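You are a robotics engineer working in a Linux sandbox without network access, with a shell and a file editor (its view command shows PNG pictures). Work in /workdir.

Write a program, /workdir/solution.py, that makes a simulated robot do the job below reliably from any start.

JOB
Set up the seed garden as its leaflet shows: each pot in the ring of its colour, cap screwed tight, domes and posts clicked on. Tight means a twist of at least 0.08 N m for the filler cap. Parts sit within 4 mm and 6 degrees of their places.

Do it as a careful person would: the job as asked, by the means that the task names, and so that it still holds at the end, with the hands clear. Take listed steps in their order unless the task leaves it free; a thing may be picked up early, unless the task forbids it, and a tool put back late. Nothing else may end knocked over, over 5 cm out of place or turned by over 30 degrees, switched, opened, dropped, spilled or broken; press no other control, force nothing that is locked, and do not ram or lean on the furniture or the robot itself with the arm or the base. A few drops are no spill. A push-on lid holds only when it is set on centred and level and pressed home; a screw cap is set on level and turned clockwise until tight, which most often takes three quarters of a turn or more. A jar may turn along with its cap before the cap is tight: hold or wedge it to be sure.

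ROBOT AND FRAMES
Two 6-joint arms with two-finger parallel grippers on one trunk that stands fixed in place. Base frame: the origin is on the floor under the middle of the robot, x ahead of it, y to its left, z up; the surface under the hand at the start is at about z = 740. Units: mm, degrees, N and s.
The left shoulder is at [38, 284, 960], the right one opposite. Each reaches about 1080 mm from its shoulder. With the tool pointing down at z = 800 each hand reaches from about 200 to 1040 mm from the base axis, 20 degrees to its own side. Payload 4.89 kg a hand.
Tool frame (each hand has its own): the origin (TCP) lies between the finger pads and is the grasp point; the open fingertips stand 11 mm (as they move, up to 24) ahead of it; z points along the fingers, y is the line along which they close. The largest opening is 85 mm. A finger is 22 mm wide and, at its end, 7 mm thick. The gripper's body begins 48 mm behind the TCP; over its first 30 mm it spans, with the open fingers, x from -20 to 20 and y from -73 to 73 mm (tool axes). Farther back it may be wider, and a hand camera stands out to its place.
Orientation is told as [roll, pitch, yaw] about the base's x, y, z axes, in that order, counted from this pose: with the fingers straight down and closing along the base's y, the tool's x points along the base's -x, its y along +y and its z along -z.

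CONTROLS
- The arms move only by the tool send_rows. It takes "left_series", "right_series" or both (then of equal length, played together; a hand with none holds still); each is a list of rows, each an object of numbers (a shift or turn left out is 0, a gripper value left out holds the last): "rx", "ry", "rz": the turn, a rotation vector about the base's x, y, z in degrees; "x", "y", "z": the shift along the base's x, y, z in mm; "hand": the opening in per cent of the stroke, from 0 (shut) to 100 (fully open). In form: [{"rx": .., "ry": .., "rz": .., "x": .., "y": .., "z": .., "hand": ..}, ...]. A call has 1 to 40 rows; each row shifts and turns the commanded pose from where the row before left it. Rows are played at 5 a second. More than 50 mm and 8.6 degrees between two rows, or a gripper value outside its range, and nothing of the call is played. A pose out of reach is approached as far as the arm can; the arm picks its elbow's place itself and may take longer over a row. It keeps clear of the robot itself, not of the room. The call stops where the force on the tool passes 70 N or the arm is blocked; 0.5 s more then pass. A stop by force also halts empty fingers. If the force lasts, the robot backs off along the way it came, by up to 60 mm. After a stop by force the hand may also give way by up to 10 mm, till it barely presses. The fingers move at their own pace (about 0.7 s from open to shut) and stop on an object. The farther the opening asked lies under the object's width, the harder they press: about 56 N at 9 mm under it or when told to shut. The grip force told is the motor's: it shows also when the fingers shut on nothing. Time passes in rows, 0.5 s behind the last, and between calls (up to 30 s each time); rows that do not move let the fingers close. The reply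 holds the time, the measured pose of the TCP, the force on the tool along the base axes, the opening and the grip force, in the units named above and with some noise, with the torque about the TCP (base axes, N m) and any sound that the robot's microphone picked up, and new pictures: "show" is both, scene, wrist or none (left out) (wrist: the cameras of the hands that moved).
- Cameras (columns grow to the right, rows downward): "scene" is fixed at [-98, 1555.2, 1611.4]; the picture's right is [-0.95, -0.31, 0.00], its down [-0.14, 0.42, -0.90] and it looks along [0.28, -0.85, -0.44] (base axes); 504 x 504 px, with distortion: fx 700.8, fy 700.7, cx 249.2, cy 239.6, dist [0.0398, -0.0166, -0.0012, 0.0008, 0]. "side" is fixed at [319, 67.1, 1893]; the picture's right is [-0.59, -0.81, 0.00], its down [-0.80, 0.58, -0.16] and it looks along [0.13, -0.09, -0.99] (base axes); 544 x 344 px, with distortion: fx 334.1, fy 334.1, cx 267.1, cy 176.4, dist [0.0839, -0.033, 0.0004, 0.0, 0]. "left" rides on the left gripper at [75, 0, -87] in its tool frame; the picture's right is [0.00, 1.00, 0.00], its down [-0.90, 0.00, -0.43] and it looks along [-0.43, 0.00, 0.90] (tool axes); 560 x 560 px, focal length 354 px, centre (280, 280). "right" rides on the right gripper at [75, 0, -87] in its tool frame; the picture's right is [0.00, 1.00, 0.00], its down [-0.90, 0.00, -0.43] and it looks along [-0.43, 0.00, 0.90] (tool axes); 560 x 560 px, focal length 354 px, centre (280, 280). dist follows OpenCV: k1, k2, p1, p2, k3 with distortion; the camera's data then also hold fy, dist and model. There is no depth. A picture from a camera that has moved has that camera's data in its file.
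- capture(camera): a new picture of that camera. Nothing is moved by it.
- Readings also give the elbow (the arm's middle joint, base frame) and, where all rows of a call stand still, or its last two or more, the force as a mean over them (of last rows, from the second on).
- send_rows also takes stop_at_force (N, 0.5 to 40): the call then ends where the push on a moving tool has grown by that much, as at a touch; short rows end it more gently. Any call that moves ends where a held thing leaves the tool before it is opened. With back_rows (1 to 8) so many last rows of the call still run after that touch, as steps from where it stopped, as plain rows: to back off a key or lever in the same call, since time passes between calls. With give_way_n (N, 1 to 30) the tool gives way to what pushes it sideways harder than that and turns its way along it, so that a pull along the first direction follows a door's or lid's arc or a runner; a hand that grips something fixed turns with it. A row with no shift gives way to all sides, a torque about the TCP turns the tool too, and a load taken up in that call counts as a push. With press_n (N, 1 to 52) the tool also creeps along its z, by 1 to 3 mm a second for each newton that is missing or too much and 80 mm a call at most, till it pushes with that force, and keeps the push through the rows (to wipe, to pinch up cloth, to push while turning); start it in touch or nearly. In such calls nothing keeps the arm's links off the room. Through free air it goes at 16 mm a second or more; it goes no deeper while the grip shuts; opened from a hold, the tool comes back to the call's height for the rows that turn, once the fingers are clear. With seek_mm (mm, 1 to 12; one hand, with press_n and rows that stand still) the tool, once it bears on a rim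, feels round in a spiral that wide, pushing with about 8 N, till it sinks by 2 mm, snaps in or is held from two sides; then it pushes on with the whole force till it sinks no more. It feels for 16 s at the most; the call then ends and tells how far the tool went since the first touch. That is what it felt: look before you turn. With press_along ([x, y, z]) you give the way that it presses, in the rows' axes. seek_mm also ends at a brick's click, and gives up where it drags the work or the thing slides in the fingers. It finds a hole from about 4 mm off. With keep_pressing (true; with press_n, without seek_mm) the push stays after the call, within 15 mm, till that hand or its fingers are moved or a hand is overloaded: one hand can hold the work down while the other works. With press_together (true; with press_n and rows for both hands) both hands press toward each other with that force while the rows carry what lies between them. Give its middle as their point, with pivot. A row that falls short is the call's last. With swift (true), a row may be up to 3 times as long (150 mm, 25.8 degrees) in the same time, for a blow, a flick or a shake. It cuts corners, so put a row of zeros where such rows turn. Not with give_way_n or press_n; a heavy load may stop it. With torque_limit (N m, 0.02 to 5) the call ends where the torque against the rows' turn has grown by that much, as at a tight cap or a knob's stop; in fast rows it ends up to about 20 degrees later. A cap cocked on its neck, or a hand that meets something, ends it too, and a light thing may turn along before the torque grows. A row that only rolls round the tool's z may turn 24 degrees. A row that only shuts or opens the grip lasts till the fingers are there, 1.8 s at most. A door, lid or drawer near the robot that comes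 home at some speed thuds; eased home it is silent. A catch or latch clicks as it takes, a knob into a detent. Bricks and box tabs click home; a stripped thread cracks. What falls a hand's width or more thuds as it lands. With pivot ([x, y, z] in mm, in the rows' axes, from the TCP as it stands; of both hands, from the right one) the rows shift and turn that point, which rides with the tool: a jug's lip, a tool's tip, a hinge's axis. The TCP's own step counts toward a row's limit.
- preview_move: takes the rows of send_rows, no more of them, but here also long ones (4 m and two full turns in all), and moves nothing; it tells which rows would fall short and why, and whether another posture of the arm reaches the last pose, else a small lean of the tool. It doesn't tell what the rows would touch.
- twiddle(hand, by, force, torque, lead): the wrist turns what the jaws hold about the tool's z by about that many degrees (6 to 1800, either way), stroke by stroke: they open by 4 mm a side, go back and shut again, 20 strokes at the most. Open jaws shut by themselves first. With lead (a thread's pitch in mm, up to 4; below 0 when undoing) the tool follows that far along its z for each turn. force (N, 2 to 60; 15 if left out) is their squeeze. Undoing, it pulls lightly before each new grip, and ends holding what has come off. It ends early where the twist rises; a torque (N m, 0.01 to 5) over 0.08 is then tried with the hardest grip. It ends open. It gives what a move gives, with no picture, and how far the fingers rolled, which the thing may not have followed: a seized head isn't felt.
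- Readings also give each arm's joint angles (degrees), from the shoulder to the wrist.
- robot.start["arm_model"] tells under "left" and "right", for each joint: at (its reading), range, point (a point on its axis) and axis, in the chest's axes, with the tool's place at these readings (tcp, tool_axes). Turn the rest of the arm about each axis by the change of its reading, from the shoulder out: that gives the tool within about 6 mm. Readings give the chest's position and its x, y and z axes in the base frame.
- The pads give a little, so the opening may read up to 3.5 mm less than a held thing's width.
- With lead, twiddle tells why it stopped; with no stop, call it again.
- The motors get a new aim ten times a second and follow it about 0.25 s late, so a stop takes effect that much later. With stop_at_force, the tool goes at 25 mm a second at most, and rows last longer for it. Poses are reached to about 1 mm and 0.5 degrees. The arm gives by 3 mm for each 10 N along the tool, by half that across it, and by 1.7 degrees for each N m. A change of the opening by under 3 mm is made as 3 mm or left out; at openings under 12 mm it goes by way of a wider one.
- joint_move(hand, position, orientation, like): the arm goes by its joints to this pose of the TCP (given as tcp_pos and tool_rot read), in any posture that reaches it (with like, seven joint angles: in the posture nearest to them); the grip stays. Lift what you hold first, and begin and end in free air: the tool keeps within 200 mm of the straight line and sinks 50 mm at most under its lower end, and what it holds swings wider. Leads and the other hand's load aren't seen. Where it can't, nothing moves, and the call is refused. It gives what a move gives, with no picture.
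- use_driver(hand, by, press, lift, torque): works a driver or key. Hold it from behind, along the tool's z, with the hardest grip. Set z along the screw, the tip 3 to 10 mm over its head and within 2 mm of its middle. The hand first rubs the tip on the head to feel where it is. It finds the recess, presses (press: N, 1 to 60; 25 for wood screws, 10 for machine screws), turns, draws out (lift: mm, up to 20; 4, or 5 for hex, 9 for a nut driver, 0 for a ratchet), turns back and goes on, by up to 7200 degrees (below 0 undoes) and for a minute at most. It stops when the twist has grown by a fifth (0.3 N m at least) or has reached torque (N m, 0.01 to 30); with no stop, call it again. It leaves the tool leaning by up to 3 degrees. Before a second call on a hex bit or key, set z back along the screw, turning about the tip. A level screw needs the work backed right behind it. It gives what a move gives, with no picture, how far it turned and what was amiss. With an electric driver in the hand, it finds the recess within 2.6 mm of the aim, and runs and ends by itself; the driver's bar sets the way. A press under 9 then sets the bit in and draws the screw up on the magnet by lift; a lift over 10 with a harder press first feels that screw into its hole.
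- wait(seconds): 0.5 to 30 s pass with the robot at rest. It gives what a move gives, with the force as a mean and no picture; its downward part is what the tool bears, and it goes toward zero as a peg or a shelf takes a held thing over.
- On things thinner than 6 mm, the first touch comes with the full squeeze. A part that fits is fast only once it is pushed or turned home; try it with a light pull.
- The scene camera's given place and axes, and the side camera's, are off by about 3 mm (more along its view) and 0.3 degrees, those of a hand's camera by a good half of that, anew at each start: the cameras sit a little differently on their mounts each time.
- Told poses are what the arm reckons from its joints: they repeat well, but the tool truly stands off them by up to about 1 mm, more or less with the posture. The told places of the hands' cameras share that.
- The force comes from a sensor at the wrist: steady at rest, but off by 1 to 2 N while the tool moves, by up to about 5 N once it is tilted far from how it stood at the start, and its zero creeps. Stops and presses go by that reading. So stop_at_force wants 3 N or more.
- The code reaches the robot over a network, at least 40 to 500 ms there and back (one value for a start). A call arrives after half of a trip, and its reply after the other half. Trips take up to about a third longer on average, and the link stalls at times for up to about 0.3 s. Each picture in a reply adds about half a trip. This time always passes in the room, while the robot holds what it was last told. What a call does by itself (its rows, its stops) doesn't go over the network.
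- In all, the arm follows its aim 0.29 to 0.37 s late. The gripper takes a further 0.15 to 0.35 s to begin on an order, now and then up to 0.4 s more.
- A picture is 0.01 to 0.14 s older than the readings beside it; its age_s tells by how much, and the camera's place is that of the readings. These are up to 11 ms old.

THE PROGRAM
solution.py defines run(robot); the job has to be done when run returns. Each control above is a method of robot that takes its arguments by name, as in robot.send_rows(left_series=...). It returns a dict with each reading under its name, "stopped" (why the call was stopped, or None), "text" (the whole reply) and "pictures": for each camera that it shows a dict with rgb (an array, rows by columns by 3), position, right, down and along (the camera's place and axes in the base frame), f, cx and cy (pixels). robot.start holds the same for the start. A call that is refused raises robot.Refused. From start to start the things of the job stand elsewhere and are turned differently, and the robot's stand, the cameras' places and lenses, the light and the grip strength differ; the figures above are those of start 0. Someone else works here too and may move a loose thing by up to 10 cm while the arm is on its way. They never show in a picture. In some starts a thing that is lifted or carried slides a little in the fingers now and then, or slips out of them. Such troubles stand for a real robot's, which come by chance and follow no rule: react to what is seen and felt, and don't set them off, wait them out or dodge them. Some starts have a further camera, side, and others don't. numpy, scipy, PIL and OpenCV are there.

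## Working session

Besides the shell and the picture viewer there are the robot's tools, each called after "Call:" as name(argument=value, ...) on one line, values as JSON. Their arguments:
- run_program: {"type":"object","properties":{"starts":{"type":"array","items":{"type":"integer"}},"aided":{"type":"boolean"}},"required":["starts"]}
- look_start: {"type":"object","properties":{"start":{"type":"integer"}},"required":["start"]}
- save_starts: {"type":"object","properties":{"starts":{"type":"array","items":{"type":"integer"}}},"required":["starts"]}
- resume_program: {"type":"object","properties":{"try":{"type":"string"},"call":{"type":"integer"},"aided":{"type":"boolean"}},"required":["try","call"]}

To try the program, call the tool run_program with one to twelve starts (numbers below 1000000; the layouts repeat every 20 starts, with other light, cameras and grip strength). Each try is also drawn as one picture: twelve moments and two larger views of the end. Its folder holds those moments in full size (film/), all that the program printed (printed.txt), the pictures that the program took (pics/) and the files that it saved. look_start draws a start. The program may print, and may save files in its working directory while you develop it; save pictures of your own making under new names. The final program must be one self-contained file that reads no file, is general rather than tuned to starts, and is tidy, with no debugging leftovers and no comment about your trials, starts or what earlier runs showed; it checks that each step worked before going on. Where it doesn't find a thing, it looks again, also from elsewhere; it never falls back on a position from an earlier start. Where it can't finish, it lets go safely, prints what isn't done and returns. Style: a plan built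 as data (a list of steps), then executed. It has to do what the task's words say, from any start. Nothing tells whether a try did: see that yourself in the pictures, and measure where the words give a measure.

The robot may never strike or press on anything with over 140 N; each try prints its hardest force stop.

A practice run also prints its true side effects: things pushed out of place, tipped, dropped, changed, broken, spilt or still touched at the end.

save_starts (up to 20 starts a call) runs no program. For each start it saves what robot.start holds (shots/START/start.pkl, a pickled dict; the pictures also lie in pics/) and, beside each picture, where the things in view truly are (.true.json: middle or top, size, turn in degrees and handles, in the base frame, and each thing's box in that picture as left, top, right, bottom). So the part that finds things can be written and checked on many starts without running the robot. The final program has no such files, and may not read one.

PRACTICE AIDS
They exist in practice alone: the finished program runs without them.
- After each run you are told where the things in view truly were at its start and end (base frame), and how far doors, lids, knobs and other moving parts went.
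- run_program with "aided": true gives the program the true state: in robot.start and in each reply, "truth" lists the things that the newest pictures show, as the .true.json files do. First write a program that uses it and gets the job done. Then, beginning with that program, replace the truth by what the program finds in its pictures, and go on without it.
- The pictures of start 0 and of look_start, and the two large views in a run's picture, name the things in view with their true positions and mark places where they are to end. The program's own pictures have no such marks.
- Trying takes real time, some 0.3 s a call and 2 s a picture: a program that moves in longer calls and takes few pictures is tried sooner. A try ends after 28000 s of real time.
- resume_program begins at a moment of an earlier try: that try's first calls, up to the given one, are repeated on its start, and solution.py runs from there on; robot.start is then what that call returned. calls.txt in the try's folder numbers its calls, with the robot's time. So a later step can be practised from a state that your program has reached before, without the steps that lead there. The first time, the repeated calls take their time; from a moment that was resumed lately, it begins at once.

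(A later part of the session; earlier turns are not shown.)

```bash
cd /workdir && cat src/p2_arm.py src/p3_bench.py
```

```text
# ---------------------------------------------------------------------------- arms

DOWN = turn(y=180)
STILL = [{"x": 0.0}]
STROKE = 85.3
YAW_LIMIT = 136


class Mishap(Exception):
    """Something went otherwise than planned, so that the step has to be taken up afresh."""


def pointing(yaw, pitch=0.0):
    return turn(z=yaw) @ turn(y=pitch) @ DOWN


def yaw_of(tool):
    """The tool's turn about the vertical, apart from its lean."""
    *_, z, w = Rotation.from_matrix((tool @ DOWN)[:3, :3]).as_quat()
    return float((np.degrees(2 * np.arctan2(z, w)) + 180) % 360 - 180)


def above(pose, height):
    return shift(z=height) @ pose


def at_height(pose, z):
    return above(pose, z - pose[2, 3])


def jaws(opening):
    return {} if opening is None else {"hand": float(np.clip(100 * opening / STROKE, 0, 100))}


class Arm:
    """One arm: its readings, the pose that it was last told, its camera and what it holds."""

    def __init__(self, robot, side):
        self.robot, self.side = robot, side
        self.lens, self.calibrated = None, False
        self.bias = np.zeros(3)               # makes its places agree with the other arm's
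        self.load, self.in_hand = None, None  # the part in the fingers and its pose in the tool frame
        self.sounds = []
        self.note(robot.start)
        self.aim = self.tool
        self.camera = carry(inverse(self.tool), robot.start["pictures"][side]["position"])

    def note(self, reply):
        side = self.side
        attitude = Rotation.from_euler("xyz", reply[f"{side}_tool_rot"], degrees=True).as_rotvec(degrees=True)
        self.tool = shift(*(reply[f"{side}_tcp_pos"] + self.bias)) @ turn(*attitude) @ DOWN
        self.opening, self.grip_force = reply[f"{side}_grip_width"], reply[f"{side}_grasp_force"]
        self.sounds += [line for line in reply["text"].splitlines() if line.startswith("heard")]
        if self.load:
            self.load.pose = self.tool @ self.in_hand
        return reply

    def grips(self, part):
        return self.grip_force > 1.2 and abs(self.opening - part.kind.width + 2) < 5

    def play(self, rows, **options):
        """Plays the rows; tells why they were stopped, or None."""
        for first in range(0, len(rows), 40):
            reply = self.note(self.robot.send_rows(**{f"{self.side}_series": rows[first:first + 40]}, **options))
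            if reply["stopped"] or "press_n" in options:
                self.aim = self.tool
            if self.load and not self.grips(self.load):
                part, self.load = self.load, None
                part.lost = True
                raise Mishap(f"the {part.name} slipped out of the fingers")
            if reply["stopped"]:
                return reply["stopped"]
        return None

    def rows_to(self, goal, pace):
        """Rows of pace mm at most that lead straight to the goal, turning the way that the wrist allows."""
        swing = yaw_of(goal) - yaw_of(self.aim)
        if abs(swing) > 150:
            halfway = moved_to(turn(z=swing / 2) @ self.aim, (origin(self.aim) + origin(goal)) / 2)
            return self.rows_to(halfway, pace) + self.rows_to(goal, pace)
        way, spin = origin(goal) - origin(self.aim), turn_between(self.aim, goal)
        count = int(max(length(way) / pace, length(spin) / 8)) + 1
        self.aim = goal
        return count * [dict(zip(("x", "y", "z", "rx", "ry", "rz"), (np.r_[way, spin] / count).tolist()))]

    def move(self, *goals, pace=45, opening=None, within=3.0):
        """Goes through free air by way of the goals; the jaws take the opening after the first of them."""
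        for _ in range(3):
            legs = [self.rows_to(goal, min(pace, 30) if self.load else pace) + 2 * STILL for goal in goals]
            legs[0][-1] = STILL[0] | jaws(opening)
            stopped = self.play(sum(legs, []))
            if stopped and "left the tool" not in stopped:
                raise Mishap(f"the {self.side} arm was {stopped}")
            if stopped:
                continue
            way, spin = origin(self.tool) - origin(self.aim), turn_between(self.aim, self.tool)
            miss = max(length(way), 1.5 * length(spin))
            share = 1 if miss > 1.3 else 0.4   # small misses are mostly the motors' steps
            self.aim = moved_to(turn(*share * spin) @ self.aim, origin(self.aim) + share * way)
            if miss < within:
                return
            goals = goals[-1:]
        if length(origin(self.tool) - origin(goals[-1])) > 3:
            raise Mishap(f"the {self.side} arm fell short of its goal")

    def feel(self, *goals, force=5, pace=2):
        """Goes slowly by way of the goals till it touches something; tells how much of the way is left."""
        self.play([row for goal in goals for row in self.rows_to(goal, pace) + STILL], stop_at_force=force)
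        return length(origin(goals[-1]) - origin(self.tool))

    def press(self, force, **options):
        """Pushes down with that force for a moment."""
        self.play(7 * STILL, press_n=force, press_along=[0, 0, -1], **options)

    def set_opening(self, opening):
        self.play([jaws(opening)] + STILL)

    def look(self):
        picture = self.robot.capture(camera=self.side)["pictures"][self.side]
        self.lens = self.lens or Lens(white_of(picture["rgb"]))
        return View(picture, self.lens, self.tool, self.opening, self.bias)

    def viewpoint(self, target, distance, yaw=0.0, pitch=0.0, aside=0.0):
        """The pose from which the camera has the target at that distance, in the clear part of its picture."""
        attitude = pointing(yaw, pitch)
        return moved_to(attitude, target - carry(attitude, self.camera + [-0.18 * distance, aside, distance]))


# ---------------------------------------------------------------------------- the kit

@dataclass(eq=False)
class Kind:
    """How parts of one shape are told and held."""
    shape: Shape
    sure: float                 # the least score at which a find is believed
    grip: tuple = (0, 0, 0)     # the TCP in the part's frame
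    width: float = 0            # between the pads
    squeeze: float = 12         # how far under that width the jaws are driven
    twins: tuple = tuple(range(0, 360, 15))   # the turns that leave the part as it was
    aside: float = 0            # how far to the side the camera has to look to see past it
    held: Shape = None          # how it looks in the fingers and in its seat, where that differs
    seated: Shape = None
    racked: bool = False


KIT = {
    "tank": Kind(TANK, 0.72, twins=(0,)),
    "deck": Kind(DECK, 0.65, (*HANDLE, 37), 12, twins=(0,), aside=-170),
    "lamp bar": Kind(BAR, 0.8, (-34, 0, 24.5), 40, twins=(0, 180), aside=65),
    "float": Kind(FLOAT, 0.55, (0, 0, 72), 10),
    "cap": Kind(CAP, 0.6, (0, 0, 26), 34),
    **{f"post {number}": Kind(POST, 0.52, (0, 0, 110), 15) for number in (1, 2)},
    **{f"sponge {number}": Kind(SPONGE, 0.5, (0, 0, 73), 24.8, 4.5, held=HELD_SPONGE, racked=True)
       for number in (1, 2, 3, 4)},
    **{f"dome {number}": Kind(DOME, 0.42, (0, 0, 26.5), 41.2, 4.5) for number in (1, 2, 3, 4)},
    **{f"{colour} pot": Kind(POTS[colour], 0.5, (0, 0, 66.5), 41.4, 5, held=BARE_POTS[colour], seated=SEATED_POT,
                             racked=True) for colour in RING_COLOURS}}


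class Part(Thing):
    def __init__(self, name, kind, pose, fitted=False):
        super().__init__(kind.shape, pose)
        self.name, self.kind = name, kind
        self.fitted = fitted    # it belongs to the garden and goes where that goes
        self.lost = False       # it has fallen and not been seen since
        self.home = pose        # where it was last picked up


# ---------------------------------------------------------------------------- the workbench

MAT_HEIGHT = 750


class Bench:
    """The two arms, and what is known of the things on the table."""

    def __init__(self, robot):
        self.robot = robot
        self.arms = {side: Arm(robot, side) for side in ("left", "right")}
        self.working = None
        self.parts, self.racks, self.level = {}, [], MAT_HEIGHT

    def others(self, *parts):
        return [part for part in self.parts.values() if part not in parts and not part.lost] + self.racks

    @property
    def garden(self):
        """The part by which the place of all that is built together is best seen."""
        return self.parts["deck" if self.parts["deck"].fitted else "tank"]

    # ---- getting about

    def take_arm(self, place):
        """The arm on the side of that place, with the other one out of its way."""
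        border = self.parts["tank"].pose[1, 3] - 110 if self.parts else -200
        arm = self.arms["left" if place[1] > border else "right"]
        if arm is not self.working:
            self.park(self.arms["right" if arm.side == "left" else "left"])
            self.working = arm
        return arm

    def park(self, arm):
        self.travel(arm, moved_to(pointing(0), [400, 520 if arm.side == "left" else -520, self.level + 330]))

    def safe_height(self, arm, start, goal):
        """The TCP's height at which hand and load pass over all that stands near the way."""
        way = np.linspace(origin(start), origin(goal), 20)[:, :2]
        hang, reach = 25, 130
        if arm.load:
            offsets = arm.load.points - origin(arm.tool)
            hang, reach = max(hang, -offsets[:, 2].min()), max(reach, 40 + np.hypot(*offsets[:, :2].T).max())
        tops = [other.points[:, 2].max() for other in self.others(arm.load)
                if np.hypot(*(way - origin(other.pose)[:2]).T).min() < reach + other.shape.radius]
        if len(self.parts) < len(KIT):
            tops.append(self.level + POST.height)
        return max(tops + [self.level + 60]) + hang + 18

    def travel(self, arm, goal, **options):
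        """Up, across and down."""
        start = arm.aim
        height = max(self.safe_height(arm, start, goal), min(start[2, 3], goal[2, 3]))
        arm.move(*[at_height(pose, height) for pose in (start, goal) if pose[2, 3] < height - 1], goal, **options)

    def look_at(self, arm, target, distance, yaw=0.0, pitch=0.0, aside=0.0):
        """A picture of the target, from farther off if things stand in the way."""
        pose = arm.viewpoint(target, distance, yaw, pitch, aside)
        while pose[2, 3] < self.safe_height(arm, pose, pose):
            distance += 5
            pose = arm.viewpoint(target, distance, yaw, pitch, aside)
        self.travel(arm, pose)
        return arm.look()

    def roomiest(self, tools, opening, part, yaw):
        """Of these poses of the hand the one with most room, and among those with enough the nearest to yaw."""
        points = np.concatenate([other.points for other in self.others(part)])

        def merit(tool):
            local = carry(inverse(tool), points)
            local = local[(np.hypot(*local[:, :2].T) < 125) & (local[:, 2] < fingertips(opening) - 1)]
            room = min(solid.gap(local).min(initial=14) for solid in gripper(opening))
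            return room - 0.01 * abs(yaw_of(tool) - yaw) - 100 * (abs(yaw_of(tool)) > YAW_LIMIT)

        return max(tools, key=merit)

    # ---- finding

    def survey(self):
        """Finds the tank, and round about it the rest of the kit."""
        for x, y, pitch in [(520, 100, 8), (700, 100, -5), (520, -150, 8), (520, 350, 8), (350, 100, 8)]:
            target = np.array([x, y, self.level])
            if not self.parts:
                self.collect(["tank"], self.look_at(self.take_arm(target), target, 460, 0, pitch), target, 250)
        if not self.parts:
            raise Mishap("the tank is nowhere to be seen")
        tank = self.parts["tank"]
        self.level = tank.pose[2, 3]
        for x, y in [(-55, 270), (-55, 0), (-55, -300), (-160, 300), (20, 330), (-55, 450), (-55, 150),
                     (-190, 0), (-55, -150), (-160, -300), (20, -300), (-55, -450)]:
            missing = [name for name in KIT if name not in self.parts]
            if missing:
                target = origin(tank.pose) + [x, y, 0]
                self.collect(missing, self.look_at(self.take_arm(target), target, 410, 0, 8), target, 170)
        for number, peg in enumerate(PEGS, 1):
            name = f"lug {number}"
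            self.parts[name] = Part(name, Kind(LUG, 0.4), tank.pose @ shift(*peg), fitted=True)
        for part in self.parts.values():
            if part.kind.racked:
                self.racks.append(Thing(RACK, moved_to(tank.pose, origin(part.pose))))

    def collect(self, names, view, centre, half):
        """Notes which of these parts the picture shows."""
        finds = {}
        for name in names:
            kind = KIT[name]
            if kind.shape.name not in finds:
                finds[kind.shape.name] = self.candidates(kind, view, centre, half, self.others())
            if finds[kind.shape.name]:
                self.parts[name] = Part(name, kind, finds[kind.shape.name].pop(0).pose, fitted=name == "tank")

    def candidates(self, kind, view, centre, half, others):
        """The believable finds of a kind that stand clear of other things, the best first."""
        turns = (0,) if kind.shape.round else np.arange(0, 360 / len(kind.twins), 5)
        finds = []
        for found in search(kind.shape, view, centre, half, others, turns=turns, most=8):
            core = carry(found.pose, [0, 0, 0.8 * kind.shape.height])
            if found.score >= kind.sure and all(other.gap(core) > 4 for other in others + finds):
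                finds.append(found)
        return finds

    def calibrate(self, arm):
        """Learns how the camera sits on the hand, from the deck seen from several sides."""
        deck = self.parts["deck"]
        middle, others = carry(deck.pose, [0, -10, 10]), self.others(deck)
        views = [self.look_at(arm, middle, distance, yaw, pitch) for distance, yaw, pitch in
                 [(200, 90, 0), (320, 90, -18), (260, 0, 18), (300, -90, -20), (200, -90, 0)]]
        start = fit(DECK, deck.pose, views[-1:], LEVEL_SLACK, others, reaches=(10, 8, 6, 4))
        found = fit(DECK, start.pose, views, (8, 8, 8, 0.5, 0.5, 3), others,
                    reaches=(10, 8, 6, 4, 3, 2, 2), mount_slack=(3, 3, 3, 0.5, 0.5, 0.5))
        if min(rate(DECK, found.pose, [view], others) for view in views) < deck.kind.sure:
            arm.lens.mount = np.eye(4)
            self.hunt(arm, deck, views[-1])
            raise Mishap("the pictures of the deck don't agree")
        change = origin(found.pose) - origin(deck.pose)
        if any(other.calibrated for other in self.arms.values()):
            arm.bias = np.array([0, 0, -change[2]])
            arm.tool, arm.aim = above(arm.tool, -change[2]), above(arm.aim, -change[2])
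        else:
            self.level = found.pose[2, 3]
            for thing in self.others():
                thing.pose = at_height(thing.pose, self.level)
        self.settle(deck, shift(*origin(found.pose)[:2], deck.pose[2, 3]) @ turn(z=heading(found.pose)))
        arm.calibrated = True

    def settle(self, part, pose):
        """Notes the part's pose; with the garden goes all that is fitted to it."""
        if part is self.garden:
            change = pose @ inverse(part.pose)
            for other in self.parts.values():
                if other.fitted and other is not part:
                    other.pose = change @ other.pose
        part.pose, part.lost = pose, False

    def measure(self, part, views, pose, rise=0.0):
        """The best fit of the part within a few millimetres of that pose, and within rise of its height."""
        others, slack = self.others(part), (3, 3, rise, 0, 0, 0 if part.shape.round else 2)
        shifts = square(4, 1)
        likeliest = shifts[rough_scores(part.shape, pose, shifts, views[0], 1).argmax()]
        return max((fit(part.shape, guess, views, slack, others, reaches=(5, 4, 3, 2, 2))
                    for guess in (pose, shift(*likeliest) @ pose)), key=lambda found: found.score)

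    def follow(self, part, views, sure=None):
        """Measures the part at its known place; tells whether it is there."""
        found = self.measure(part, views, part.pose)
        there = min(rate(part.shape, found.pose, [view], self.others(part)) for view in views) >= (sure or part.kind.sure)
        if there:
            self.settle(part, found.pose)
        return there

    def hunt(self, arm, part, view=None):
        """Looks for a part that isn't where it was: in this picture, then from further places."""
        last = origin(part.pose)
        for offset in [None] * bool(view) + [(0, 0), (-110, 0), (0, 140), (0, -140), (70, 0)]:
            if offset:
                view = self.look_at(arm, last + [*offset, 0], 340, 0, 5)
            for height in [last[2]] if part.fitted else (self.level, self.level - 10):
                centre = np.array([*last[:2], height])
                for found in self.candidates(part.kind, view, centre, 160, self.others(part))[:1]:
                    self.settle(part, at_height(found.pose, height))
                    return
        raise Mishap(f"the {part.name} is nowhere to be seen")

    def check_neighbours(self, arm, part, view):
        """Makes sure that the loose parts round about still stand where they were seen."""
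        for other in list(self.parts.values()):
            if other is part or other.fitted or other.lost or length(origin(other.pose) - origin(part.pose)) > 170:
                continue
            in_sight = len(visible_outline(other.shape, other.pose, view, self.others(other))[0])
            whole = len(other.shape.outline(carry(inverse(other.pose), origin(view.pose)))[0])
            if in_sight > 0.7 * whole and self.measure(other, [view], other.pose).score < 0.55 * other.kind.sure:
                self.hunt(arm, other, view)
                raise Mishap(f"the {other.name} has been moved")

    # ---- handling

    def take_hold(self, arm, part):
        """Looks at the part from afar and from near by, and closes the fingers on it."""
        kind = part.kind
        opening = kind.width + 20

        def grasp(yaw):
            tools = [part.pose @ turn(z=twin) @ shift(*kind.grip) @ DOWN for twin in kind.twins]
            return self.roomiest(tools, opening, part, yaw)

        tool, views = grasp(0), []
        for height in (max(self.safe_height(arm, tool, tool), tool[2, 3] + 120), part.points[:, 2].max() + 42):
            if views:
                arm.move(at_height(tool, height))
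            else:
                self.travel(arm, at_height(tool, height), opening=opening)
            views.append(arm.look())
            if not self.follow(part, views, 0.8 * kind.sure):
                self.hunt(arm, part, views[-1])
                raise Mishap(f"the {part.name} has been moved")
            if len(views) == 1:
                self.check_neighbours(arm, part, views[0])
                tool = grasp(yaw_of(tool))
                if abs(yaw_of(tool) - yaw_of(arm.tool)) > 10:
                    arm.move(at_height(tool, height))
        tool = grasp(yaw_of(tool)) if not part.shape.round else moved_to(tool, carry(part.pose, kind.grip))
        left = arm.feel(at_height(tool, height - 6), tool, force=6, pace=5)
        if left > 3:
            raise Mishap(f"the fingers met something on their way to the {part.name}")
        arm.set_opening(kind.width - kind.squeeze)
        if not arm.grips(part):
            raise Mishap(f"the fingers did not close on the {part.name}")
        if part.shape.round:
            part.pose = shift(*origin(part.pose)) @ turn(z=yaw_of(arm.tool))
        part.home, part.shape = part.pose, kind.held or kind.shape
        arm.load, arm.in_hand = part, inverse(arm.tool) @ part.pose

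    def measure_load(self, arm, view):
        """Measures how the load sits in the fingers, where it may have slid or swung."""
        part, tool = arm.load, arm.tool
        shifts = np.array([(x, 0, z) for x in range(-8, 9) for z in range(-4, 25)]) @ tool[:3, :3].T
        seeds = []
        for swing in range(-24, 25, 3):
            pose = tool @ shift(z=12) @ turn(y=swing) @ shift(z=-12) @ arm.in_hand
            scores = rough_scores(part.shape, pose, shifts, view, 1)
            seeds.append((scores.max() - 0.002 * abs(swing), shift(*shifts[scores.argmax()]) @ pose))
        slack = (2, 1.5, 1.5, 0.3, 1, 0 if part.shape.round else 0.5)
        found, *slid = (fit(part.shape, pose, [view], slack, frame=tool @ shift(z=12), reaches=(5, 4, 3, 2, 2))
                        for pose in [part.pose] + [pose for _, pose in sorted(seeds, key=lambda seed: -seed[0])[:3]])
        best = max(slid, key=lambda thing: thing.score)
        found = best if best.score > found.score + 0.12 else found
        if found.score < 0.3:
            raise Mishap(f"the {part.name} cannot be made out in the fingers")
        arm.in_hand, part.pose = inverse(tool) @ found.pose, found.pose

    def release(self, arm, rise=None):
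        """Opens the fingers and lifts them clear of the part."""
        part, arm.load = arm.load, None
        part.shape = part.kind.shape
        arm.set_opening(part.kind.width + 11)
        arm.move(at_height(arm.aim, part.points[:, 2].max() + 36), pace=20)
```

```bash
cd /workdir && cat src/p4_job.py src/hooks.py build.py lg.sh show.py
```

```text
# ---------------------------------------------------------------------------- ways of joining

def lower(arm, step, goal, play=2.5):
    """Lowers the load by feel; it has to get within play of the goal."""
    arm.move(above(goal, step.depth + 4), pace=20, within=0.8)
    if arm.feel(above(goal, -2)) > play + 2:
        arm.press(10, give_way_n=2)
        if arm.feel(above(arm.tool, 1), above(arm.tool, goal[2, 3] - 2 - arm.tool[2, 3])) > play + 2:
            arm.move(above(arm.tool, 20), pace=10)
            raise Mishap(f"the {step.part} would not go in")


def set_in(bench, arm, step, goal):
    lower(arm, step, goal)
    bench.release(arm)


def drop_in(bench, arm, step, goal):
    """For a part that sinks deeper than the fingers can follow."""
    rim = bench.parts[step.onto[0]].points[:, 2].max()
    short = max(rim + fingertips(arm.opening) + 2 - goal[2, 3], 0)
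    arm.move(above(goal, step.depth + 4), pace=20, within=1)
    if arm.feel(above(goal, short), pace=4) > 4:
        arm.move(above(goal, step.depth + 20), pace=20)
        raise Mishap(f"the {step.part} would not go in")
    bench.release(arm)


def push_till_snap(arm):
    for force in (15, 27, 39, 50):
        if not any("snap" in sound or "click" in sound for sound in arm.sounds):
            arm.press(force)
    return any("snap" in sound or "click" in sound for sound in arm.sounds)


def push_on(bench, arm, step, goal):
    """Pushes the part home in the grip; should it slide there, the palm takes over."""
    arm.sounds.clear()
    lower(arm, step, goal, play=5)
    snapped = push_till_snap(arm)
    bench.release(arm)
    if not snapped:
        raise Mishap(f"the {step.part} did not click")


def tap_on(bench, arm, step, goal):
    """Sets a thin part on, and presses it home from above with the shut fingers."""
    part = arm.load
    arm.sounds.clear()
    lower(arm, step, goal, play=4)
    bench.release(arm)
    top = moved_to(pointing(yaw_of(arm.tool)), carry(part.pose, [0, 0, part.shape.height]) + [0, 0, fingertips(0)])
    arm.set_opening(0)
    arm.feel(above(top, 8), above(top, -6))
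    snapped = push_till_snap(arm)
    arm.move(above(top, 15), pace=20, opening=part.kind.width + 11)
    if not snapped:
        raise Mishap(f"the {step.part} did not click")


def screw_on(bench, arm, step, goal):
    """Sets the cap on its neck and turns it clockwise till the twist tells that it is tight."""
    lower(arm, step, goal, play=step.depth + 2)
    part, arm.load = arm.load, None
    for _ in range(2):
        reply = arm.note(bench.robot.twiddle(hand=arm.side, by=900, force=20, torque=0.15, lead=3))
        if "torque asked" in reply["text"]:
            break
    arm.aim = arm.tool
    part.pose = goal @ arm.in_hand
    arm.move(above(arm.aim, 30), pace=20)
    if "torque asked" not in reply["text"]:
        raise Mishap(f"the {step.part} did not come tight")


# ---------------------------------------------------------------------------- the plan

@dataclass(eq=False)
class Step:
    part: str
    onto: tuple      # the one or two parts that take it
    seat: tuple      # its origin in their frame
    depth: float     # how far it goes in
    join: callable


POT_ORDER = list(enumerate(("orange", "yellow", "purple", "green"), 1))
PLAN = [
    Step("float", ("tank",), (*SLEEVE, 22.3), 12, set_in),
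    Step("deck", ("tank",), (0, 0, 68.2), 34, set_in),
    Step("cap", ("deck",), (*NECK, 11.8), 10, screw_on),
    *[Step(f"{colour} pot", ("deck",), (*RINGS[colour], -30.5), 41, set_in) for _, colour in POT_ORDER],
    *[Step(f"sponge {number}", (f"{colour} pot",), (0, 0, 3), 57, drop_in) for number, colour in POT_ORDER],
    *[Step(f"dome {number}", (f"{colour} pot",), (0, 0, 53.5), 15, tap_on) for number, colour in POT_ORDER],
    *[Step(f"post {number}", (f"lug {number}",), (0, 0, 29.5), 14, push_on) for number in (1, 2)],
    Step("lamp bar", ("post 1", "post 2"), (0, 0, 140), 16, set_in)]


def seat_of(bench, step):
    first, last = (bench.parts[step.onto[index]].pose for index in (0, -1))
    if len(step.onto) == 2:
        way = origin(first) - origin(last)
        first = shift(*origin(last) + way / 2) @ turn(z=np.degrees(np.arctan2(way[1], way[0])))
    return first @ shift(*step.seat)


def placing(bench, arm, step):
    """The hand's pose at which its load is in the seat."""
    seat, part = seat_of(bench, step), arm.load
    tools = [seat @ turn(z=twin) @ inverse(arm.in_hand) for twin in part.kind.twins]
    return bench.roomiest(tools, part.kind.width + 11, part, yaw_of(arm.tool))


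def bring(bench, arm, step):
    """Measures seat and load, and holds the one just over the other; gives the hand's pose for the seat."""
    yaw, aside, garden = yaw_of(placing(bench, arm, step)), arm.load.kind.aside, bench.garden
    for base in (bench.parts[name] for name in step.onto):
        target = carry(base.pose, [*step.seat[:2], base.shape.height])
        view = bench.look_at(arm, target, max(190, 1.9 * abs(aside)), yaw, aside=aside)
        garden_seen = bench.follow(garden, [view], 0.5)
        if not (garden_seen if base is garden else bench.follow(base, [view], 0.4)):
            bench.hunt(arm, garden, view)
            raise Mishap(f"the {base.name} is not where it was")
    bench.measure_load(arm, view)
    bench.travel(arm, above(placing(bench, arm, step), step.depth + 22))
    bench.measure_load(arm, arm.look())
    return placing(bench, arm, step)


def verify(bench, arm, step):
    """Measures the part in its seat, from near by and from above."""
    part = bench.parts[step.part]
    part.shape, seat = part.kind.seated or part.kind.shape, seat_of(bench, step)
    if len(part.kind.twins) == 2 and length(turn_between(seat, part.pose)) > 90:
        seat = seat @ turn(z=180)
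    part.pose, near = seat, arm.look()
    far = bench.look_at(arm, carry(seat, [0, 0, part.shape.height]), 190 if part.shape.round else 330, yaw_of(arm.tool))
    found = bench.measure(part, [far, near], seat, rise=3)
    miss = origin(found.pose) - origin(seat)
    if found.score < 0.8 * part.kind.sure or length(miss) > 3.2 or length(turn_between(seat, found.pose)) > 2:
        raise Mishap(f"the {part.name} does not sit in its place")
    part.pose, part.fitted = at_height(bench.measure(part, [far], seat).pose, seat[2, 3]), True


def carry_out(bench, step):
    part = bench.parts[step.part]
    arm = bench.working if bench.working.load else bench.take_arm(origin(part.pose))
    if not arm.load:
        part.shape = part.kind.shape
        if not arm.calibrated:
            bench.calibrate(arm)
        if part.lost:
            bench.hunt(arm, part)
        bench.take_hold(arm, part)
    step.join(bench, arm, step, bring(bench, arm, step))
    verify(bench, arm, step)


def run(robot):
    bench = Bench(robot)
    bench.survey()
    for step in PLAN:
        for attempt in range(5):
            try:
                carry_out(bench, step)
                break
            except Mishap as mishap:
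                print(f"{step.part}: {mishap}")
                arm = bench.working
                if not arm.load:
                    arm.move(above(arm.tool, 40), pace=20)
        else:
            break
    for arm in bench.arms.values():
        bench.park(arm)


# ============================================================ DEV HOOKS (not in the final program)
import pickle as _pk, time as _tm, base64 as _b64, traceback as _tb, re as _re
_LOG = open("log.txt", "w"); _S = {"n": 0, "views": [], "fits": [], "depth": 0, "t0": _tm.time(), "truth": {}, "step": -1}
def _log(*a): print(*a, file=_LOG, flush=True)
def _f(v, d=1): return "[" + " ".join(f"{x:.{d}f}" for x in v) + "]"
def _p(T): return f"{_f(origin(T))} h{heading(T):.1f} l{lean(T):.1f}"
_KNOWN = _re.compile(r"^(time_s|left_|right_|chest|picture|left joints allow|right joints allow)")
class _Robot:
    def __init__(s, r): s.r = r; s.start = r.start; s.Refused = r.Refused
    def __getattr__(s, name):
        fn = getattr(s.r, name)
        def call(**k):
            try: r = fn(**k)
            except Exception as e: _log("   !!", name, repr(e)[:300]); raise
            _S["n"] += 1
            for t in r.get("truth", []) or []: _S["truth"].setdefault(t["name"], []); 
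            if r.get("truth"): _S["last_truth"] = r["truth"]
            if name == "capture": return r
            side = k.get("hand") or ("left" if "left_series" in k else "right" if "right_series" in k else _S.get("side", "left")); _S["side"] = side
            rows = k.get(side + "_series", []); opts = {a: b for a, b in k.items() if "series" not in a and a != "hand"}
            if side + "_tcp_pos" not in r: _log(f"  #{_S['n']} {name} {r['text'][:300]}"); return r
            extra = " | ".join(l for l in r["text"].split("\n") if l.strip() and not _KNOWN.match(l))
            extra = extra.replace("; the commanded pose now lies on the row's line, as far along as the tool got", "").replace("the force on the tool changed by as much as was asked", "TOUCH")
            hand = [round(x["hand"] * .853, 1) for x in rows if "hand" in x][:1]
            _log(f"  #{_S['n']} t{r['time_s']:.0f} {side[0]} {name if name != 'send_rows' else len(rows)} {opts or ''}{hand or ''} -> {_f(r[side+'_tcp_pos'])} {_f(r[side+'_tool_rot'])} "
                 f"F{_f(r.get(side+'_mean force', r[side+'_force']))} T{_f(r[side+'_wrist_torque'],3)} w{r[side+'_grip_width']} g{r[side+'_grasp_force']} {extra}")
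            return r
        return call
_SH = {**{k: v for k, v in list(globals().items()) if isinstance(v, Shape)}, **{f"{k}[{c}]": s for k, v in list(globals().items()) if isinstance(v, dict) for c, s in v.items() if isinstance(s, Shape)}}
def _sn(shape): return next(k for k, v in _SH.items() if v is shape)
_look0 = Arm.look
def _look(self):
    v = _look0(self); v.n = _S["n"]; v.side = self.side
    _S["views"].append(dict(n=v.n, side=self.side, told=v.told, tool=v.tool, w=v.opening, white=v.lens.white, mount=v.lens.mount, f=v.focal, mid=v.middle,
        parts=[(_sn(p.shape), p.pose.copy(), getattr(p, "name", "")) for p in _S["bench"].others()], load=self.load and self.load.name, truth=_S.get("last_truth"), step=_S["step"]))
    _log(f"  #{v.n} look {self.side}")
    return v
Arm.look = _look
_fit0, _search0, _me0, _ml0 = fit, search, Bench.measure, Bench.measure_load
def _rec(tag, t, pose, views, frame=None, more=""):
    ns = [v.n for v in views]; d = origin(t.pose) - origin(pose)
    if frame is not None: d = d @ frame[:3, :3]
    _log(f"     {tag} {ns} {t.score:.2f} {_p(t.pose)} d{_f(d)} {more}"); _S["fits"].append((ns, _sn(t.shape), t.pose, t.score, views[0].lens.mount))
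def _deep(fn, *a, **k):
    _S["depth"] += 1
    try: return fn(*a, **k)
    finally: _S["depth"] -= 1
def fit(shape, pose, views, slack, others=(), *a, **k):
    t = _fit0(shape, pose, views, slack, others, *a, **k); m = views[0].lens.mount
    if not _S["depth"]: _rec("fit " + shape.name, t, pose, views, more="mount " + _f(origin(m),2) + _f(turn_between(np.eye(4), m),2) if k.get("mount_slack") else "")
    return t
def _me(self, part, views, pose, *a, **k):
    import sys
    t = _deep(_me0, self, part, views, pose, *a, **k); who = sys._getframe(1).f_code.co_name
    if who != "check_neighbours" or t.score < part.kind.sure: _rec(f"{who} {part.name}", t, pose, views)
    return t
def _ml(self, arm, view):
    part, before = arm.load, arm.load.pose
    try: _deep(_ml0, self, arm, view)
    finally:
        t = Thing(part.shape, part.pose, rate(part.shape, part.pose, [view])); G = arm.in_hand @ DOWN
        _rec("load " + part.name, t, before, [view], arm.tool, f"in hand {_f(origin(G))} {_f(turn_between(np.eye(4), G))}")
Bench.measure, Bench.measure_load = _me, _ml
def search(shape, view, centre, *a, **k):
    t0 = _tm.time(); f = _deep(_search0, shape, view, centre, *a, **k)
    if f and f[0].score > 0.45 or _S["step"] >= 0: _log(f"     search {shape.name} #{view.n} z{centre[2]:.0f} {_tm.time()-t0:.1f}s " + "; ".join(f"{t.score:.2f} {_f(origin(t.pose),0)}" for t in f[:5 if _S["step"] < 0 else 2]))
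    for t in f[:4]:
        if t.score > 0.4: _S["fits"].append(([view.n], _sn(shape), t.pose, t.score, view.lens.mount))
    return f
_M0 = Mishap.__init__
def _mi(self, *a): _M0(self, *a); _log("  MISHAP", *a)
Mishap.__init__ = _mi
def _dump(b):
    return dict(parts=[{**vars(p), "shape": _sn(p.shape), "kind": None} for p in b.parts.values()], racks=[r.pose for r in b.racks], level=b.level, working=b.working and b.working.side,
        arms={s: dict(aim=a.aim, bias=a.bias, lens=a.lens and (a.lens.white, a.lens.mount), calibrated=a.calibrated, camera=a.camera) for s, a in b.arms.items()}, n=_S["n"])
_co0, _B0, _sv0, _run0 = carry_out, Bench.__init__, Bench.survey, run
def _Bi(self, robot):
    if _RESUME:
        robot.start = dict(robot.start); robot.start["pictures"] = {s: {"position": [0, 0, 0]} for s in ("left", "right")}
    _B0(self, robot); _S["bench"] = self
Bench.__init__ = _Bi
def _sv(self, *a):
    if not _RESUME or _S.get("resumed"): return _sv0(self, *a)
    st = _pk.loads(_b64.b64decode(_RESUME)); _S["n"] = st["n"]; _S["first"] = st["step"]; _S["resumed"] = True
    for d in st["parts"]:
        p = Part(d["name"], KIT.get(d["name"]) or Kind(LUG, 0.4), d["pose"]); vars(p).update({**d, "kind": p.kind, "shape": _SH[d["shape"]]}); self.parts[p.name] = p
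    self.racks = [Thing(RACK, p) for p in st["racks"]]
    self.level = st["level"]; self.working = self.arms.get(st["working"])
    for s, d in st["arms"].items():
        a = self.arms[s]; a.aim, a.calibrated, a.camera = d["aim"], d["calibrated"], d["camera"]; a.lens = d["lens"] and Lens(*d["lens"]); a.bias = d["bias"]; a.tool = shift(*a.bias) @ a.tool
Bench.survey = _sv
class _Stop(BaseException): pass
def carry_out(bench, step):
    i = next(i for i, s in enumerate(PLAN) if s is step)
    if i < _S.get("first", 0): return
    if i != _S["step"]:
        bench.robot.wait(seconds=0.5) if _SNAP else None
        _S["step"] = i; _pk.dump(dict(_dump(bench), step=i), open(f"state{i}.pkl", "wb"))
    if i > _LAST: raise _Stop
    _log(f"== step {i} {step.part} -> {step.onto[0]}  (call {_S['n']}, real {_tm.time()-_S['t0']:.0f}s)")
    return _co0(bench, step)
def run(robot):
    try: _run0(_Robot(robot))
    except _Stop: pass
    except Exception: _log(_tb.format_exc()); print(_tb.format_exc()[-150:])
    finally:
        _log(f"== end real {_tm.time()-_S['t0']:.0f}s"); _pk.dump({k: _S[k] for k in ("views", "fits")}, open("views.pkl", "wb"))
"""build.py final | dev [last=N] [resume=runs/X:step]"""
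import sys,base64,pickle,glob
src=''.join(open(f).read() for f in sorted(glob.glob('/workdir/src/p[0-9]_*.py')))
o=dict(a.split('=') for a in sys.argv[2:])
if sys.argv[1]!='final':
    res=''
    if 'resume' in o:
        d,i=o['resume'].split(':'); b=open(f'{d}/state{i}.pkl','rb').read(); res=base64.b64encode(b).decode(); print('resume at call',pickle.loads(b)['n'])
    src+=f"\n_RESUME={res!r}\n_LAST={o.get('last',99)}\n_SNAP={o.get('snap',1)}\n"+open('/workdir/src/hooks.py').read()
    if 'extra' in o: src+=open(o['extra']).read()
open('/workdir/solution.py','w').write(src); compile(src,'s','exec')
#!/bin/bash
# lg.sh run [from-step [to-step]] : condensed log (no plain moves)
d=$(python3 -c "import glob,sys;r='$1'.split('_');print(glob.glob('runs/%03d_start%s'%(int(r[0]),r[1] if len(r)>1 else '*'))[0])")
awk -v a=${2:--1} -v b=${3:-99} 'BEGIN{s=-1} /^== step/{s=$3} s>=a&&s<=b' $d/log.txt | grep -v ' look \| wait ' | grep -Ev '^  #[0-9]+ t[0-9]+ . [0-9]+  -> .* g[-0-9.]+ $' | sed "s/'stop_at_force'/saf/; s/stopped in row/row/; s/ (\(left\|right\) hand)//; s/the \(left\|right\) tool went since the first touch/went/" | cut -c1-${W:-260}
"""show.py RUN out size ncols n[c|r|p]...   c=crop to fits, r=raw, p=all parts, z=zoom raw round fits"""
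from dev import *
from PIL import Image
SH={s.name:s for s in [v for v in list(globals().values()) if isinstance(v,Shape)]+list(POTS.values())}
SH.update({**{k: v for k, v in list(globals().items()) if isinstance(v, Shape)}, **{f'{k}[{c}]': s for k, v in list(globals().items()) if isinstance(v, dict) and k!='SH' for c, s in v.items() if isinstance(s, Shape)}})
def views(run):
    D=pickle.load(open(run+'/views.pkl','rb')); fs=sorted((f for f in glob.glob(run+'/pics/*.png') if ('left' in f or 'right' in f) and not os.path.basename(f).startswith('000')),key=lambda f:int(os.path.basename(f).split('_')[0]))
    fs=fs[len(fs)-len(D['views']):]
    for d,f in zip(D['views'],fs): d['file']=f
    return {d['n']:d for d in D['views']},D['fits']
def mk(d,mount=None):
    T=d['told']; p=dict(position=T[:3,3],right=T[:3,0],down=T[:3,1],along=T[:3,2],f=d['f'],cx=d['mid'][0]+.5,cy=d['mid'][1]+.5,rgb=np.array(Image.open(d['file']).convert('RGB')))
    v=View(p,Lens(d['white'],d['mount'] if mount is None else mount),d['tool'],d['w']); v.p=p; v.n=d['n']; v.parts=[Thing(SH[n],P) for n,P,_ in d['parts']]; v.d=d; return v
def runof(r): return r if '/' in r else glob.glob(f'runs/{int(r.split("_")[0]):03d}_start{r.split("_")[1] if "_" in r else "*"}')[0]
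if __name__=='__main__':
    run,out,size,nc=runof(sys.argv[1]),sys.argv[2],int(sys.argv[3]),int(sys.argv[4]); V,F=views(run); ims=[]
    for a in sys.argv[5:]:
        n=int(a.rstrip('crpz')); fs=[f for f in F if n in f[0]]; v=mk(V[n],fs[-1][4] if fs else None)
        th=[Thing(SH[f[1]],f[2],f[3]) for f in fs]
        oth=[p for p in v.parts if all(p.shape.solids is not t.shape.solids or length(origin(p.pose)-origin(t.pose))>25 for t in th)]
        if 'p' in a: th=oth=v.parts
        ims.append(overlay(v,[] if 'r' in a else th,oth,size,'c' in a or 'z' in a,label=f'{n} '+' '.join(f'{t.shape.name[:6]} {t.score:.2f}' for t in th[:3]),dots='z' not in a))
    sheet(ims,out,nc)
```

```bash
cd /workdir && ./lg.sh 13 | head -90; cat dev.py
```

```text
     search tank #3 z750 13.8s 0.81 [483 56 753]; 0.62 [483 56 753]; 0.43 [482 12 752]; 0.37 [482 11 751]; 0.16 [507 53 750]
     search deck #5 z753 4.4s 0.98 [433 403 754]; 0.98 [433 403 754]; 0.98 [433 403 754]; 0.45 [433 406 753]; 0.25 [433 403 754]
     search lamp bar #5 z753 1.5s 0.45 [337 177 753]; 0.45 [337 177 753]; 0.35 [337 209 753]; 0.28 [338 249 753]; 0.19 [434 359 753]
     search float #5 z753 0.1s 0.87 [546 283 753]; 0.25 [499 264 753]; 0.18 [543 265 753]
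     search cap #5 z753 0.2s 0.74 [325 289 753]; 0.39 [470 207 753]; 0.35 [556 150 753]; 0.25 [344 215 753]; 0.23 [506 260 753]
     search post #5 z753 0.6s 0.87 [395 287 753]; 0.73 [471 284 753]; 0.45 [461 343 753]; 0.38 [392 345 753]; 0.37 [410 342 753]
     search lamp bar #7 z753 1.7s 0.98 [333 61 753]; 0.60 [332 20 753]; 0.56 [335 113 753]; 0.51 [335 133 753]; 0.50 [331 -16 753]
     search sponge #10 z753 0.3s 0.93 [303 -249 753]; 0.93 [378 -251 753]; 0.90 [453 -253 753]; 0.89 [529 -256 753]; 0.30 [465 -199 753]
     search dome #10 z753 0.3s 0.99 [301 -318 753]; 0.97 [376 -321 753]; 0.93 [452 -323 753]; 0.87 [527 -325 753]; 0.17 [370 -333 753]
     search green pot #10 z753 0.3s 0.79 [456 -184 753]; 0.25 [532 -186 753]; 0.14 [460 -107 753]; 0.14 [441 -210 753]; 0.13 [442 -114 753]
     search purple pot #10 z753 0.3s 0.77 [305 -179 753]; 0.25 [277 -192 753]; 0.12 [364 -189 753]; 0.12 [341 -109 753]; 0.11 [361 -154 753]
     search yellow pot #10 z753 0.5s 0.83 [532 -186 753]; 0.25 [453 -254 753]; 0.25 [456 -184 753]; 0.20 [522 -257 753]; 0.17 [441 -210 753]
     search orange pot #10 z753 0.6s 0.78 [380 -181 753]; 0.25 [305 -179 753]; 0.24 [378 -252 753]; 0.15 [543 -255 753]; 0.15 [308 -249 753]
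== step 0 float -> tank  (call 11, real 61s)
     fit deck [22] 0.99 [438.4 401.2 754.1] h-1.6 l0.0 d[5.1 -1.7 0.3] 
     fit deck [14, 16, 18, 20, 22] 0.99 [435.5 399.7 751.4] h-1.7 l0.1 d[-2.9 -1.5 -2.7] mount [-2.17 -0.86 2.77][-0.22 -0.13 0.00]
  #23 t67 l 8 [30.0] -> [545.8 282.1 949.0] [0.1 0.2 -45.1] F[-0.3 -0.2 -0.1] T[-0.010 -0.070 -0.010] w30.4 g0.0 
     follow float [24] 0.92 [546.9 279.6 751.4] h0.0 l0.0 d[1.4 -3.0 0.0] 
     follow float [24, 26] 0.88 [546.9 279.9 751.4] h0.0 l0.0 d[-0.0 0.3 0.0] 
  #27 t72 l 13 {saf: 6} -> [547.0 280.0 822.8] [0.1 0.2 -45.1] F[0.0 -0.1 0.6] T[0.000 -0.010 0.000] w30.4 g0.1 
  #28 t74 l 2 [0.0] -> [547.0 280.0 822.8] [0.1 0.2 -45.1] F[0.1 -0.3 0.6] T[0.050 -0.030 0.000] w9.6 g45.0 
     follow tank [30] 0.76 [485.2 53.3 751.4] h-91.7 l0.0 d[1.9 -2.9 0.0] 
     load float [30] 0.72 [560.5 119.5 856.9] h-1.4 l0.6 d[-1.1 1.3 0.1] in hand [-1.4 1.0 71.5] [0.0 -0.5 0.0]
     load float [32] 0.83 [520.1 118.7 808.6] h-1.9 l0.3 d[0.5 0.4 -0.9] in hand [-0.9 1.4 70.6] [0.0 -0.1 0.0]
  #34 t87 l 10 {saf: 5} -> [519.9 116.9 844.7] [0.0 0.0 -1.9] F[-0.1 -0.5 0.7] T[0.060 -0.040 0.010] w9.6 g44.9 row 10: TOUCH
  #35 t88 l 2 [21.0] -> [519.9 116.9 844.8] [0.0 0.0 -1.9] F[-0.1 -0.3 0.3] T[0.040 -0.020 0.000] w20.4 g0.1 
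     verify float [39, 37] 0.70 [520.8 118.1 773.7] h-91.7 l0.0 d[-0.3 -0.2 0.0] 
     verify float [39] 0.69 [521.0 118.1 773.7] h-91.7 l0.0 d[-0.1 -0.2 0.0] 
== step 1 deck -> tank  (call 40, real 119s)
  #41 t98 l 13 [32.0] -> [435.8 431.1 907.8] [-0.3 0.1 -1.9] F[0.5 0.0 0.0] T[0.000 -0.050 0.010] w31.6 g0.0 
     follow deck [42] 0.99 [435.3 399.7 751.4] h-1.7 l0.0 d[-0.2 -0.1 0.0] 
     follow deck [42, 44] 1.00 [435.3 399.7 751.4] h-1.7 l0.0 d[0.0 0.1 0.0] 
  #45 t103 l 11 {saf: 6} -> [436.1 431.1 787.9] [0.1 0.0 -1.9] F[0.0 -0.1 0.5] T[0.020 -0.020 0.010] w31.6 g0.0 
  #46 t105 l 2 [0.0] -> [436.0 431.0 788.0] [0.1 0.0 -1.9] F[-0.3 -0.5 1.0] T[0.110 0.500 0.080] w12.0 g45.0 
     follow tank [48] 0.18 [484.8 59.3 751.4] h-91.6 l0.0 d[-0.3 6.0 0.0] 
     search tank #48 z751 9.4s 0.18 [486 92 752]; 0.12 [484 43 751]
     search tank #50 z751 7.9s 0.48 [485 53 751]; 0.38 [485 53 751]
     search tank #52 z751 7.9s 0.45 [485 53 751]; 0.30 [485 53 751]
     search tank #54 z751 7.4s 0.19 [597 124 751]; 0.16 [517 108 751]
     search tank #56 z751 7.5s 0.59 [485 53 752]; 0.55 [482 -29 752]
     search tank #58 z751 7.1s 0.46 [485 53 751]; 0.23 [481 53 751]
  MISHAP the tank is nowhere to be seen
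== step 1 deck -> tank  (call 58, real 251s)
     follow tank [60] 0.18 [485.0 57.5 751.4] h-91.6 l0.0 d[-0.1 4.2 0.0] 
     search tank #60 z751 8.0s 0.13 [485 43 751]; 0.13 [492 87 751]
     search tank #62 z751 7.4s 0.48 [485 53 751]; 0.38 [485 53 751]
     search tank #64 z751 7.8s 0.45 [485 53 751]; 0.29 [485 53 751]
     search tank #66 z751 7.1s 0.18 [598 125 751]; 0.17 [517 109 751]
     search tank #68 z751 7.4s 0.60 [485 53 751]; 0.56 [483 -4 751]
     search tank #70 z751 7.1s 0.45 [485 54 751]; 0.25 [474 54 751]
  MISHAP the tank is nowhere to be seen
== step 1 deck -> tank  (call 70, real 369s)
     follow tank [72] 0.18 [484.8 57.6 751.4] h-91.6 l0.0 d[-0.4 4.3 0.0] 
     search tank #72 z751 7.9s 0.20 [486 91 751]; 0.13 [484 46 751]
     search tank #74 z751 8.0s 0.47 [485 53 752]; 0.37 [485 53 752]
     search tank #76 z751 7.9s 0.45 [485 53 751]; 0.30 [486 53 751]
     search tank #78 z751 7.6s 0.18 [599 126 751]; 0.17 [637 84 751]
     search tank #80 z751 7.3s 0.63 [483 -3 751]; 0.59 [485 53 752]
     search tank #82 z751 8.1s 0.46 [485 53 751]; 0.22 [496 53 751]
  MISHAP the tank is nowhere to be seen
== step 1 deck -> tank  (call 82, real 488s)
     follow tank [84] 0.18 [484.9 56.8 751.4] h-91.6 l0.0 d[-0.3 3.5 0.0] 
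     search tank #84 z751 8.1s 0.19 [486 89 752]; 0.16 [403 -19 751]
     search tank #86 z751 7.4s 0.48 [485 53 752]; 0.38 [485 53 751]
     search tank #88 z751 7.5s 0.47 [485 53 751]; 0.31 [485 53 751]
     search tank #90 z751 6.8s 0.19 [599 124 751]; 0.13 [635 98 751]
     search tank #92 z751 7.8s 0.59 [485 53 752]; 0.55 [483 -3 752]
     search tank #94 z751 7.1s 0.44 [485 53 751]; 0.25 [474 54 751]
  MISHAP the tank is nowhere to be seen
== step 1 deck -> tank  (call 94, real 606s)
     follow tank [96] 0.18 [485.0 58.0 751.4] h-91.6 l0.0 d[-0.1 4.7 0.0] 
     search tank #96 z751 8.1s 0.14 [485 43 751]; 0.14 [492 87 751]
     search tank #98 z751 7.3s 0.47 [485 53 752]; 0.16 [495 61 751]
     search tank #100 z751 8.3s 0.45 [485 53 751]; 0.16 [518 -60 751]
     search tank #102 z751 6.9s 0.19 [598 125 751]; 0.16 [518 107 751]
     search tank #104 z751 7.6s 0.59 [485 53 752]; 0.57 [483 -3 752]
     search tank #106 z751 7.5s 0.45 [485 53 751]; 0.23 [481 53 751]
  MISHAP the tank is nowhere to be seen
== end real 738s
import pickle,glob,sys,time,os
os.environ['OMP_NUM_THREADS']='1';os.environ['OPENBLAS_NUM_THREADS']='1'
exec(open('/workdir/src/p1_vision.py').read())
DOWN=np.diag([-1.,1,-1,1])
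def toolpose(p,r):
    T=shift(*p); T[:3,:3]=Rotation.from_euler('xyz',r,degrees=True).as_matrix(); return T@DOWN
def load(f,lens=None):
    p=pickle.load(open(f,'rb'))
    if lens is None:
        lens=Lens(p['white'] if 'white' in p else white_of(p['rgb']))
        if 'mount' in p: lens.mount=p['mount']
    v=View(p,lens,p['tool'] if 'tool' in p else toolpose(p['tcp'],p['rot']),p.get('w',85.3)); v.p=p; return v
def overlay(v,things,others=(),size=560,crop=None,pad=25,label='',dots=True):
    pts=[];cols=[]
    for t in things:
        P,T,O,cu=visible_outline(t.shape,t.pose,v,[o for o in others if o is not t])
        if len(P)==0: continue
        px,n=v.project_edges(P,T,O); off,q=v.find_edges(px,n,cu,2.5); pts.append(px); cols.append(q*np.exp(-(off/1.3)**4))
    pts=np.concatenate(pts) if pts else np.zeros((0,2)); cols=np.concatenate(cols) if cols else []
    m=np.array([279.5,279.5]);k=size/560
    if crop and len(pts): m=(pts.min(0)+pts.max(0))/2; k=size/((pts.max(0)-pts.min(0)).max()+2*pad)
    M=np.array([[-k,0,size/2+k*m[0]],[0,-k,size/2+k*m[1]]]); src=v.p['rgb'][:,:,::-1].copy()
    e=cv2.morphologyEx(v.free,cv2.MORPH_GRADIENT,np.ones((2,2)))>0; src[e]=(255,255,0)
    im=cv2.warpAffine(src,M,(size,size),flags=cv2.INTER_CUBIC)
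    for q,c in zip(pts@M[:,:2].T+M[:,2],cols if dots else []): cv2.circle(im,tuple(np.round(q*16).astype(int)),16,(0,255,0) if c>0.5 else (255,0,255),-1,cv2.LINE_AA,4)
    cv2.putText(im,label,(4,16),0,0.5,(0,255,255),1,cv2.LINE_AA)
    return im
def sheet(ims,out,nc=3):
    ims=list(ims)
    while len(ims)%nc: ims.append(np.zeros_like(ims[0]))
    cv2.imwrite(out,np.vstack([np.hstack(ims[i:i+nc]) for i in range(0,len(ims),nc)]))
def fmt(t): return f'({t.pose[0,3]:.1f},{t.pose[1,3]:.1f},{t.pose[2,3]:.1f},{heading(t.pose):.1f}) {t.score:.2f}'
```

```bash
cd /workdir && python3 show.py 13 t.png 420 3 30 48p 50p 56p 42 39
```

```text
Traceback (most recent call last):
  File "/workdir/show.py", line 22, in <module>
    ims.append(overlay(v,[] if 'r' in a else th,oth,size,'c' in a or 'z' in a,label=f'{n} '+' '.join(f'{t.shape.name[:6]} {t.score:.2f}' for t in th[:3]),dots='z' not in a))
               ~~~~~~~^^^^^^^^^^^^^^^^^^^^^^^^^^^^^^^^^^^^^^^^^^^^^^^^^^^^^^^^^^^^^^^^^^^^^^^^^^^^^^^^^^^^^^^^^^^^^^^^^^^^^^^^^^^^^^^^^^^^^^^^^^^^^^^^^^^^^^^^^^^^^^^^^^^^^^
  File "/workdir/dev.py", line 16, in overlay
    P,T,O,cu=visible_outline(t.shape,t.pose,v,[o for o in others if o is not t])
             ~~~~~~~~~~~~~~~^^^^^^^^^^^^^^^^^^^^^^^^^^^^^^^^^^^^^^^^^^^^^^^^^^^^
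  File "<string>", line 429, in visible_outline
  File "<string>", line 194, in outline
  File "<string>", line 194, in <genexpr>
ValueError: need at least one array to concatenate
```

View /workdir/t.png

```text
The path /workdir/t.png does not exist. Please provide a valid path.
```

```bash
cd /workdir && sed -i "s/if 'p' in a: th=oth=v.parts/if 'p' in a: oth=v.parts; th=[t for t in oth if t.shape.edges]/" show.py && python3 show.py 13 t.png 420 3 30 48p 50p 56p 42 39
```

```text
(no output)
```

View /workdir/t.png

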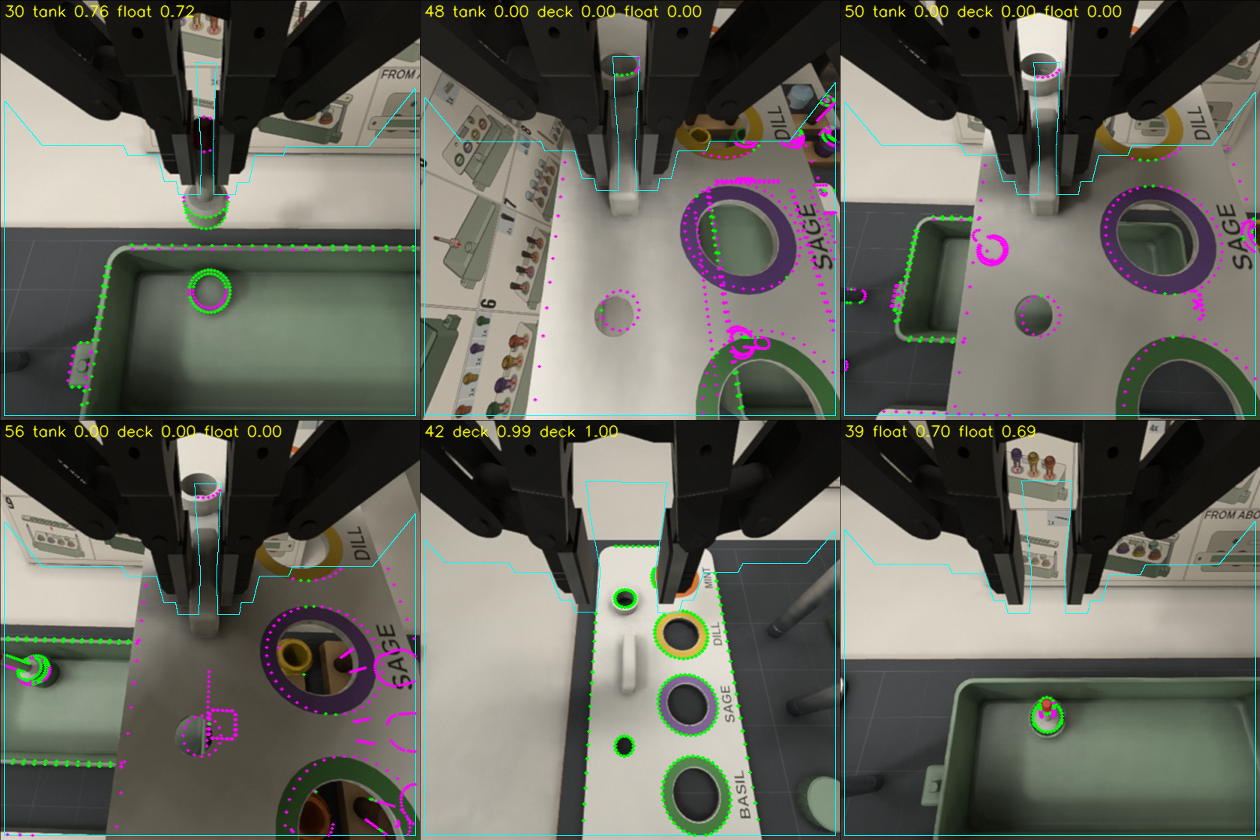

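```bash
cd /workdir && sed -i 's/twins=(0,), aside=-170)/twins=(0,), aside=135)/' src/p3_bench.py && sed -i 's/for attempt in range(5)/for attempt in range(3)/' src/p4_job.py && python3 build.py dev
```

```text
(no output)
```

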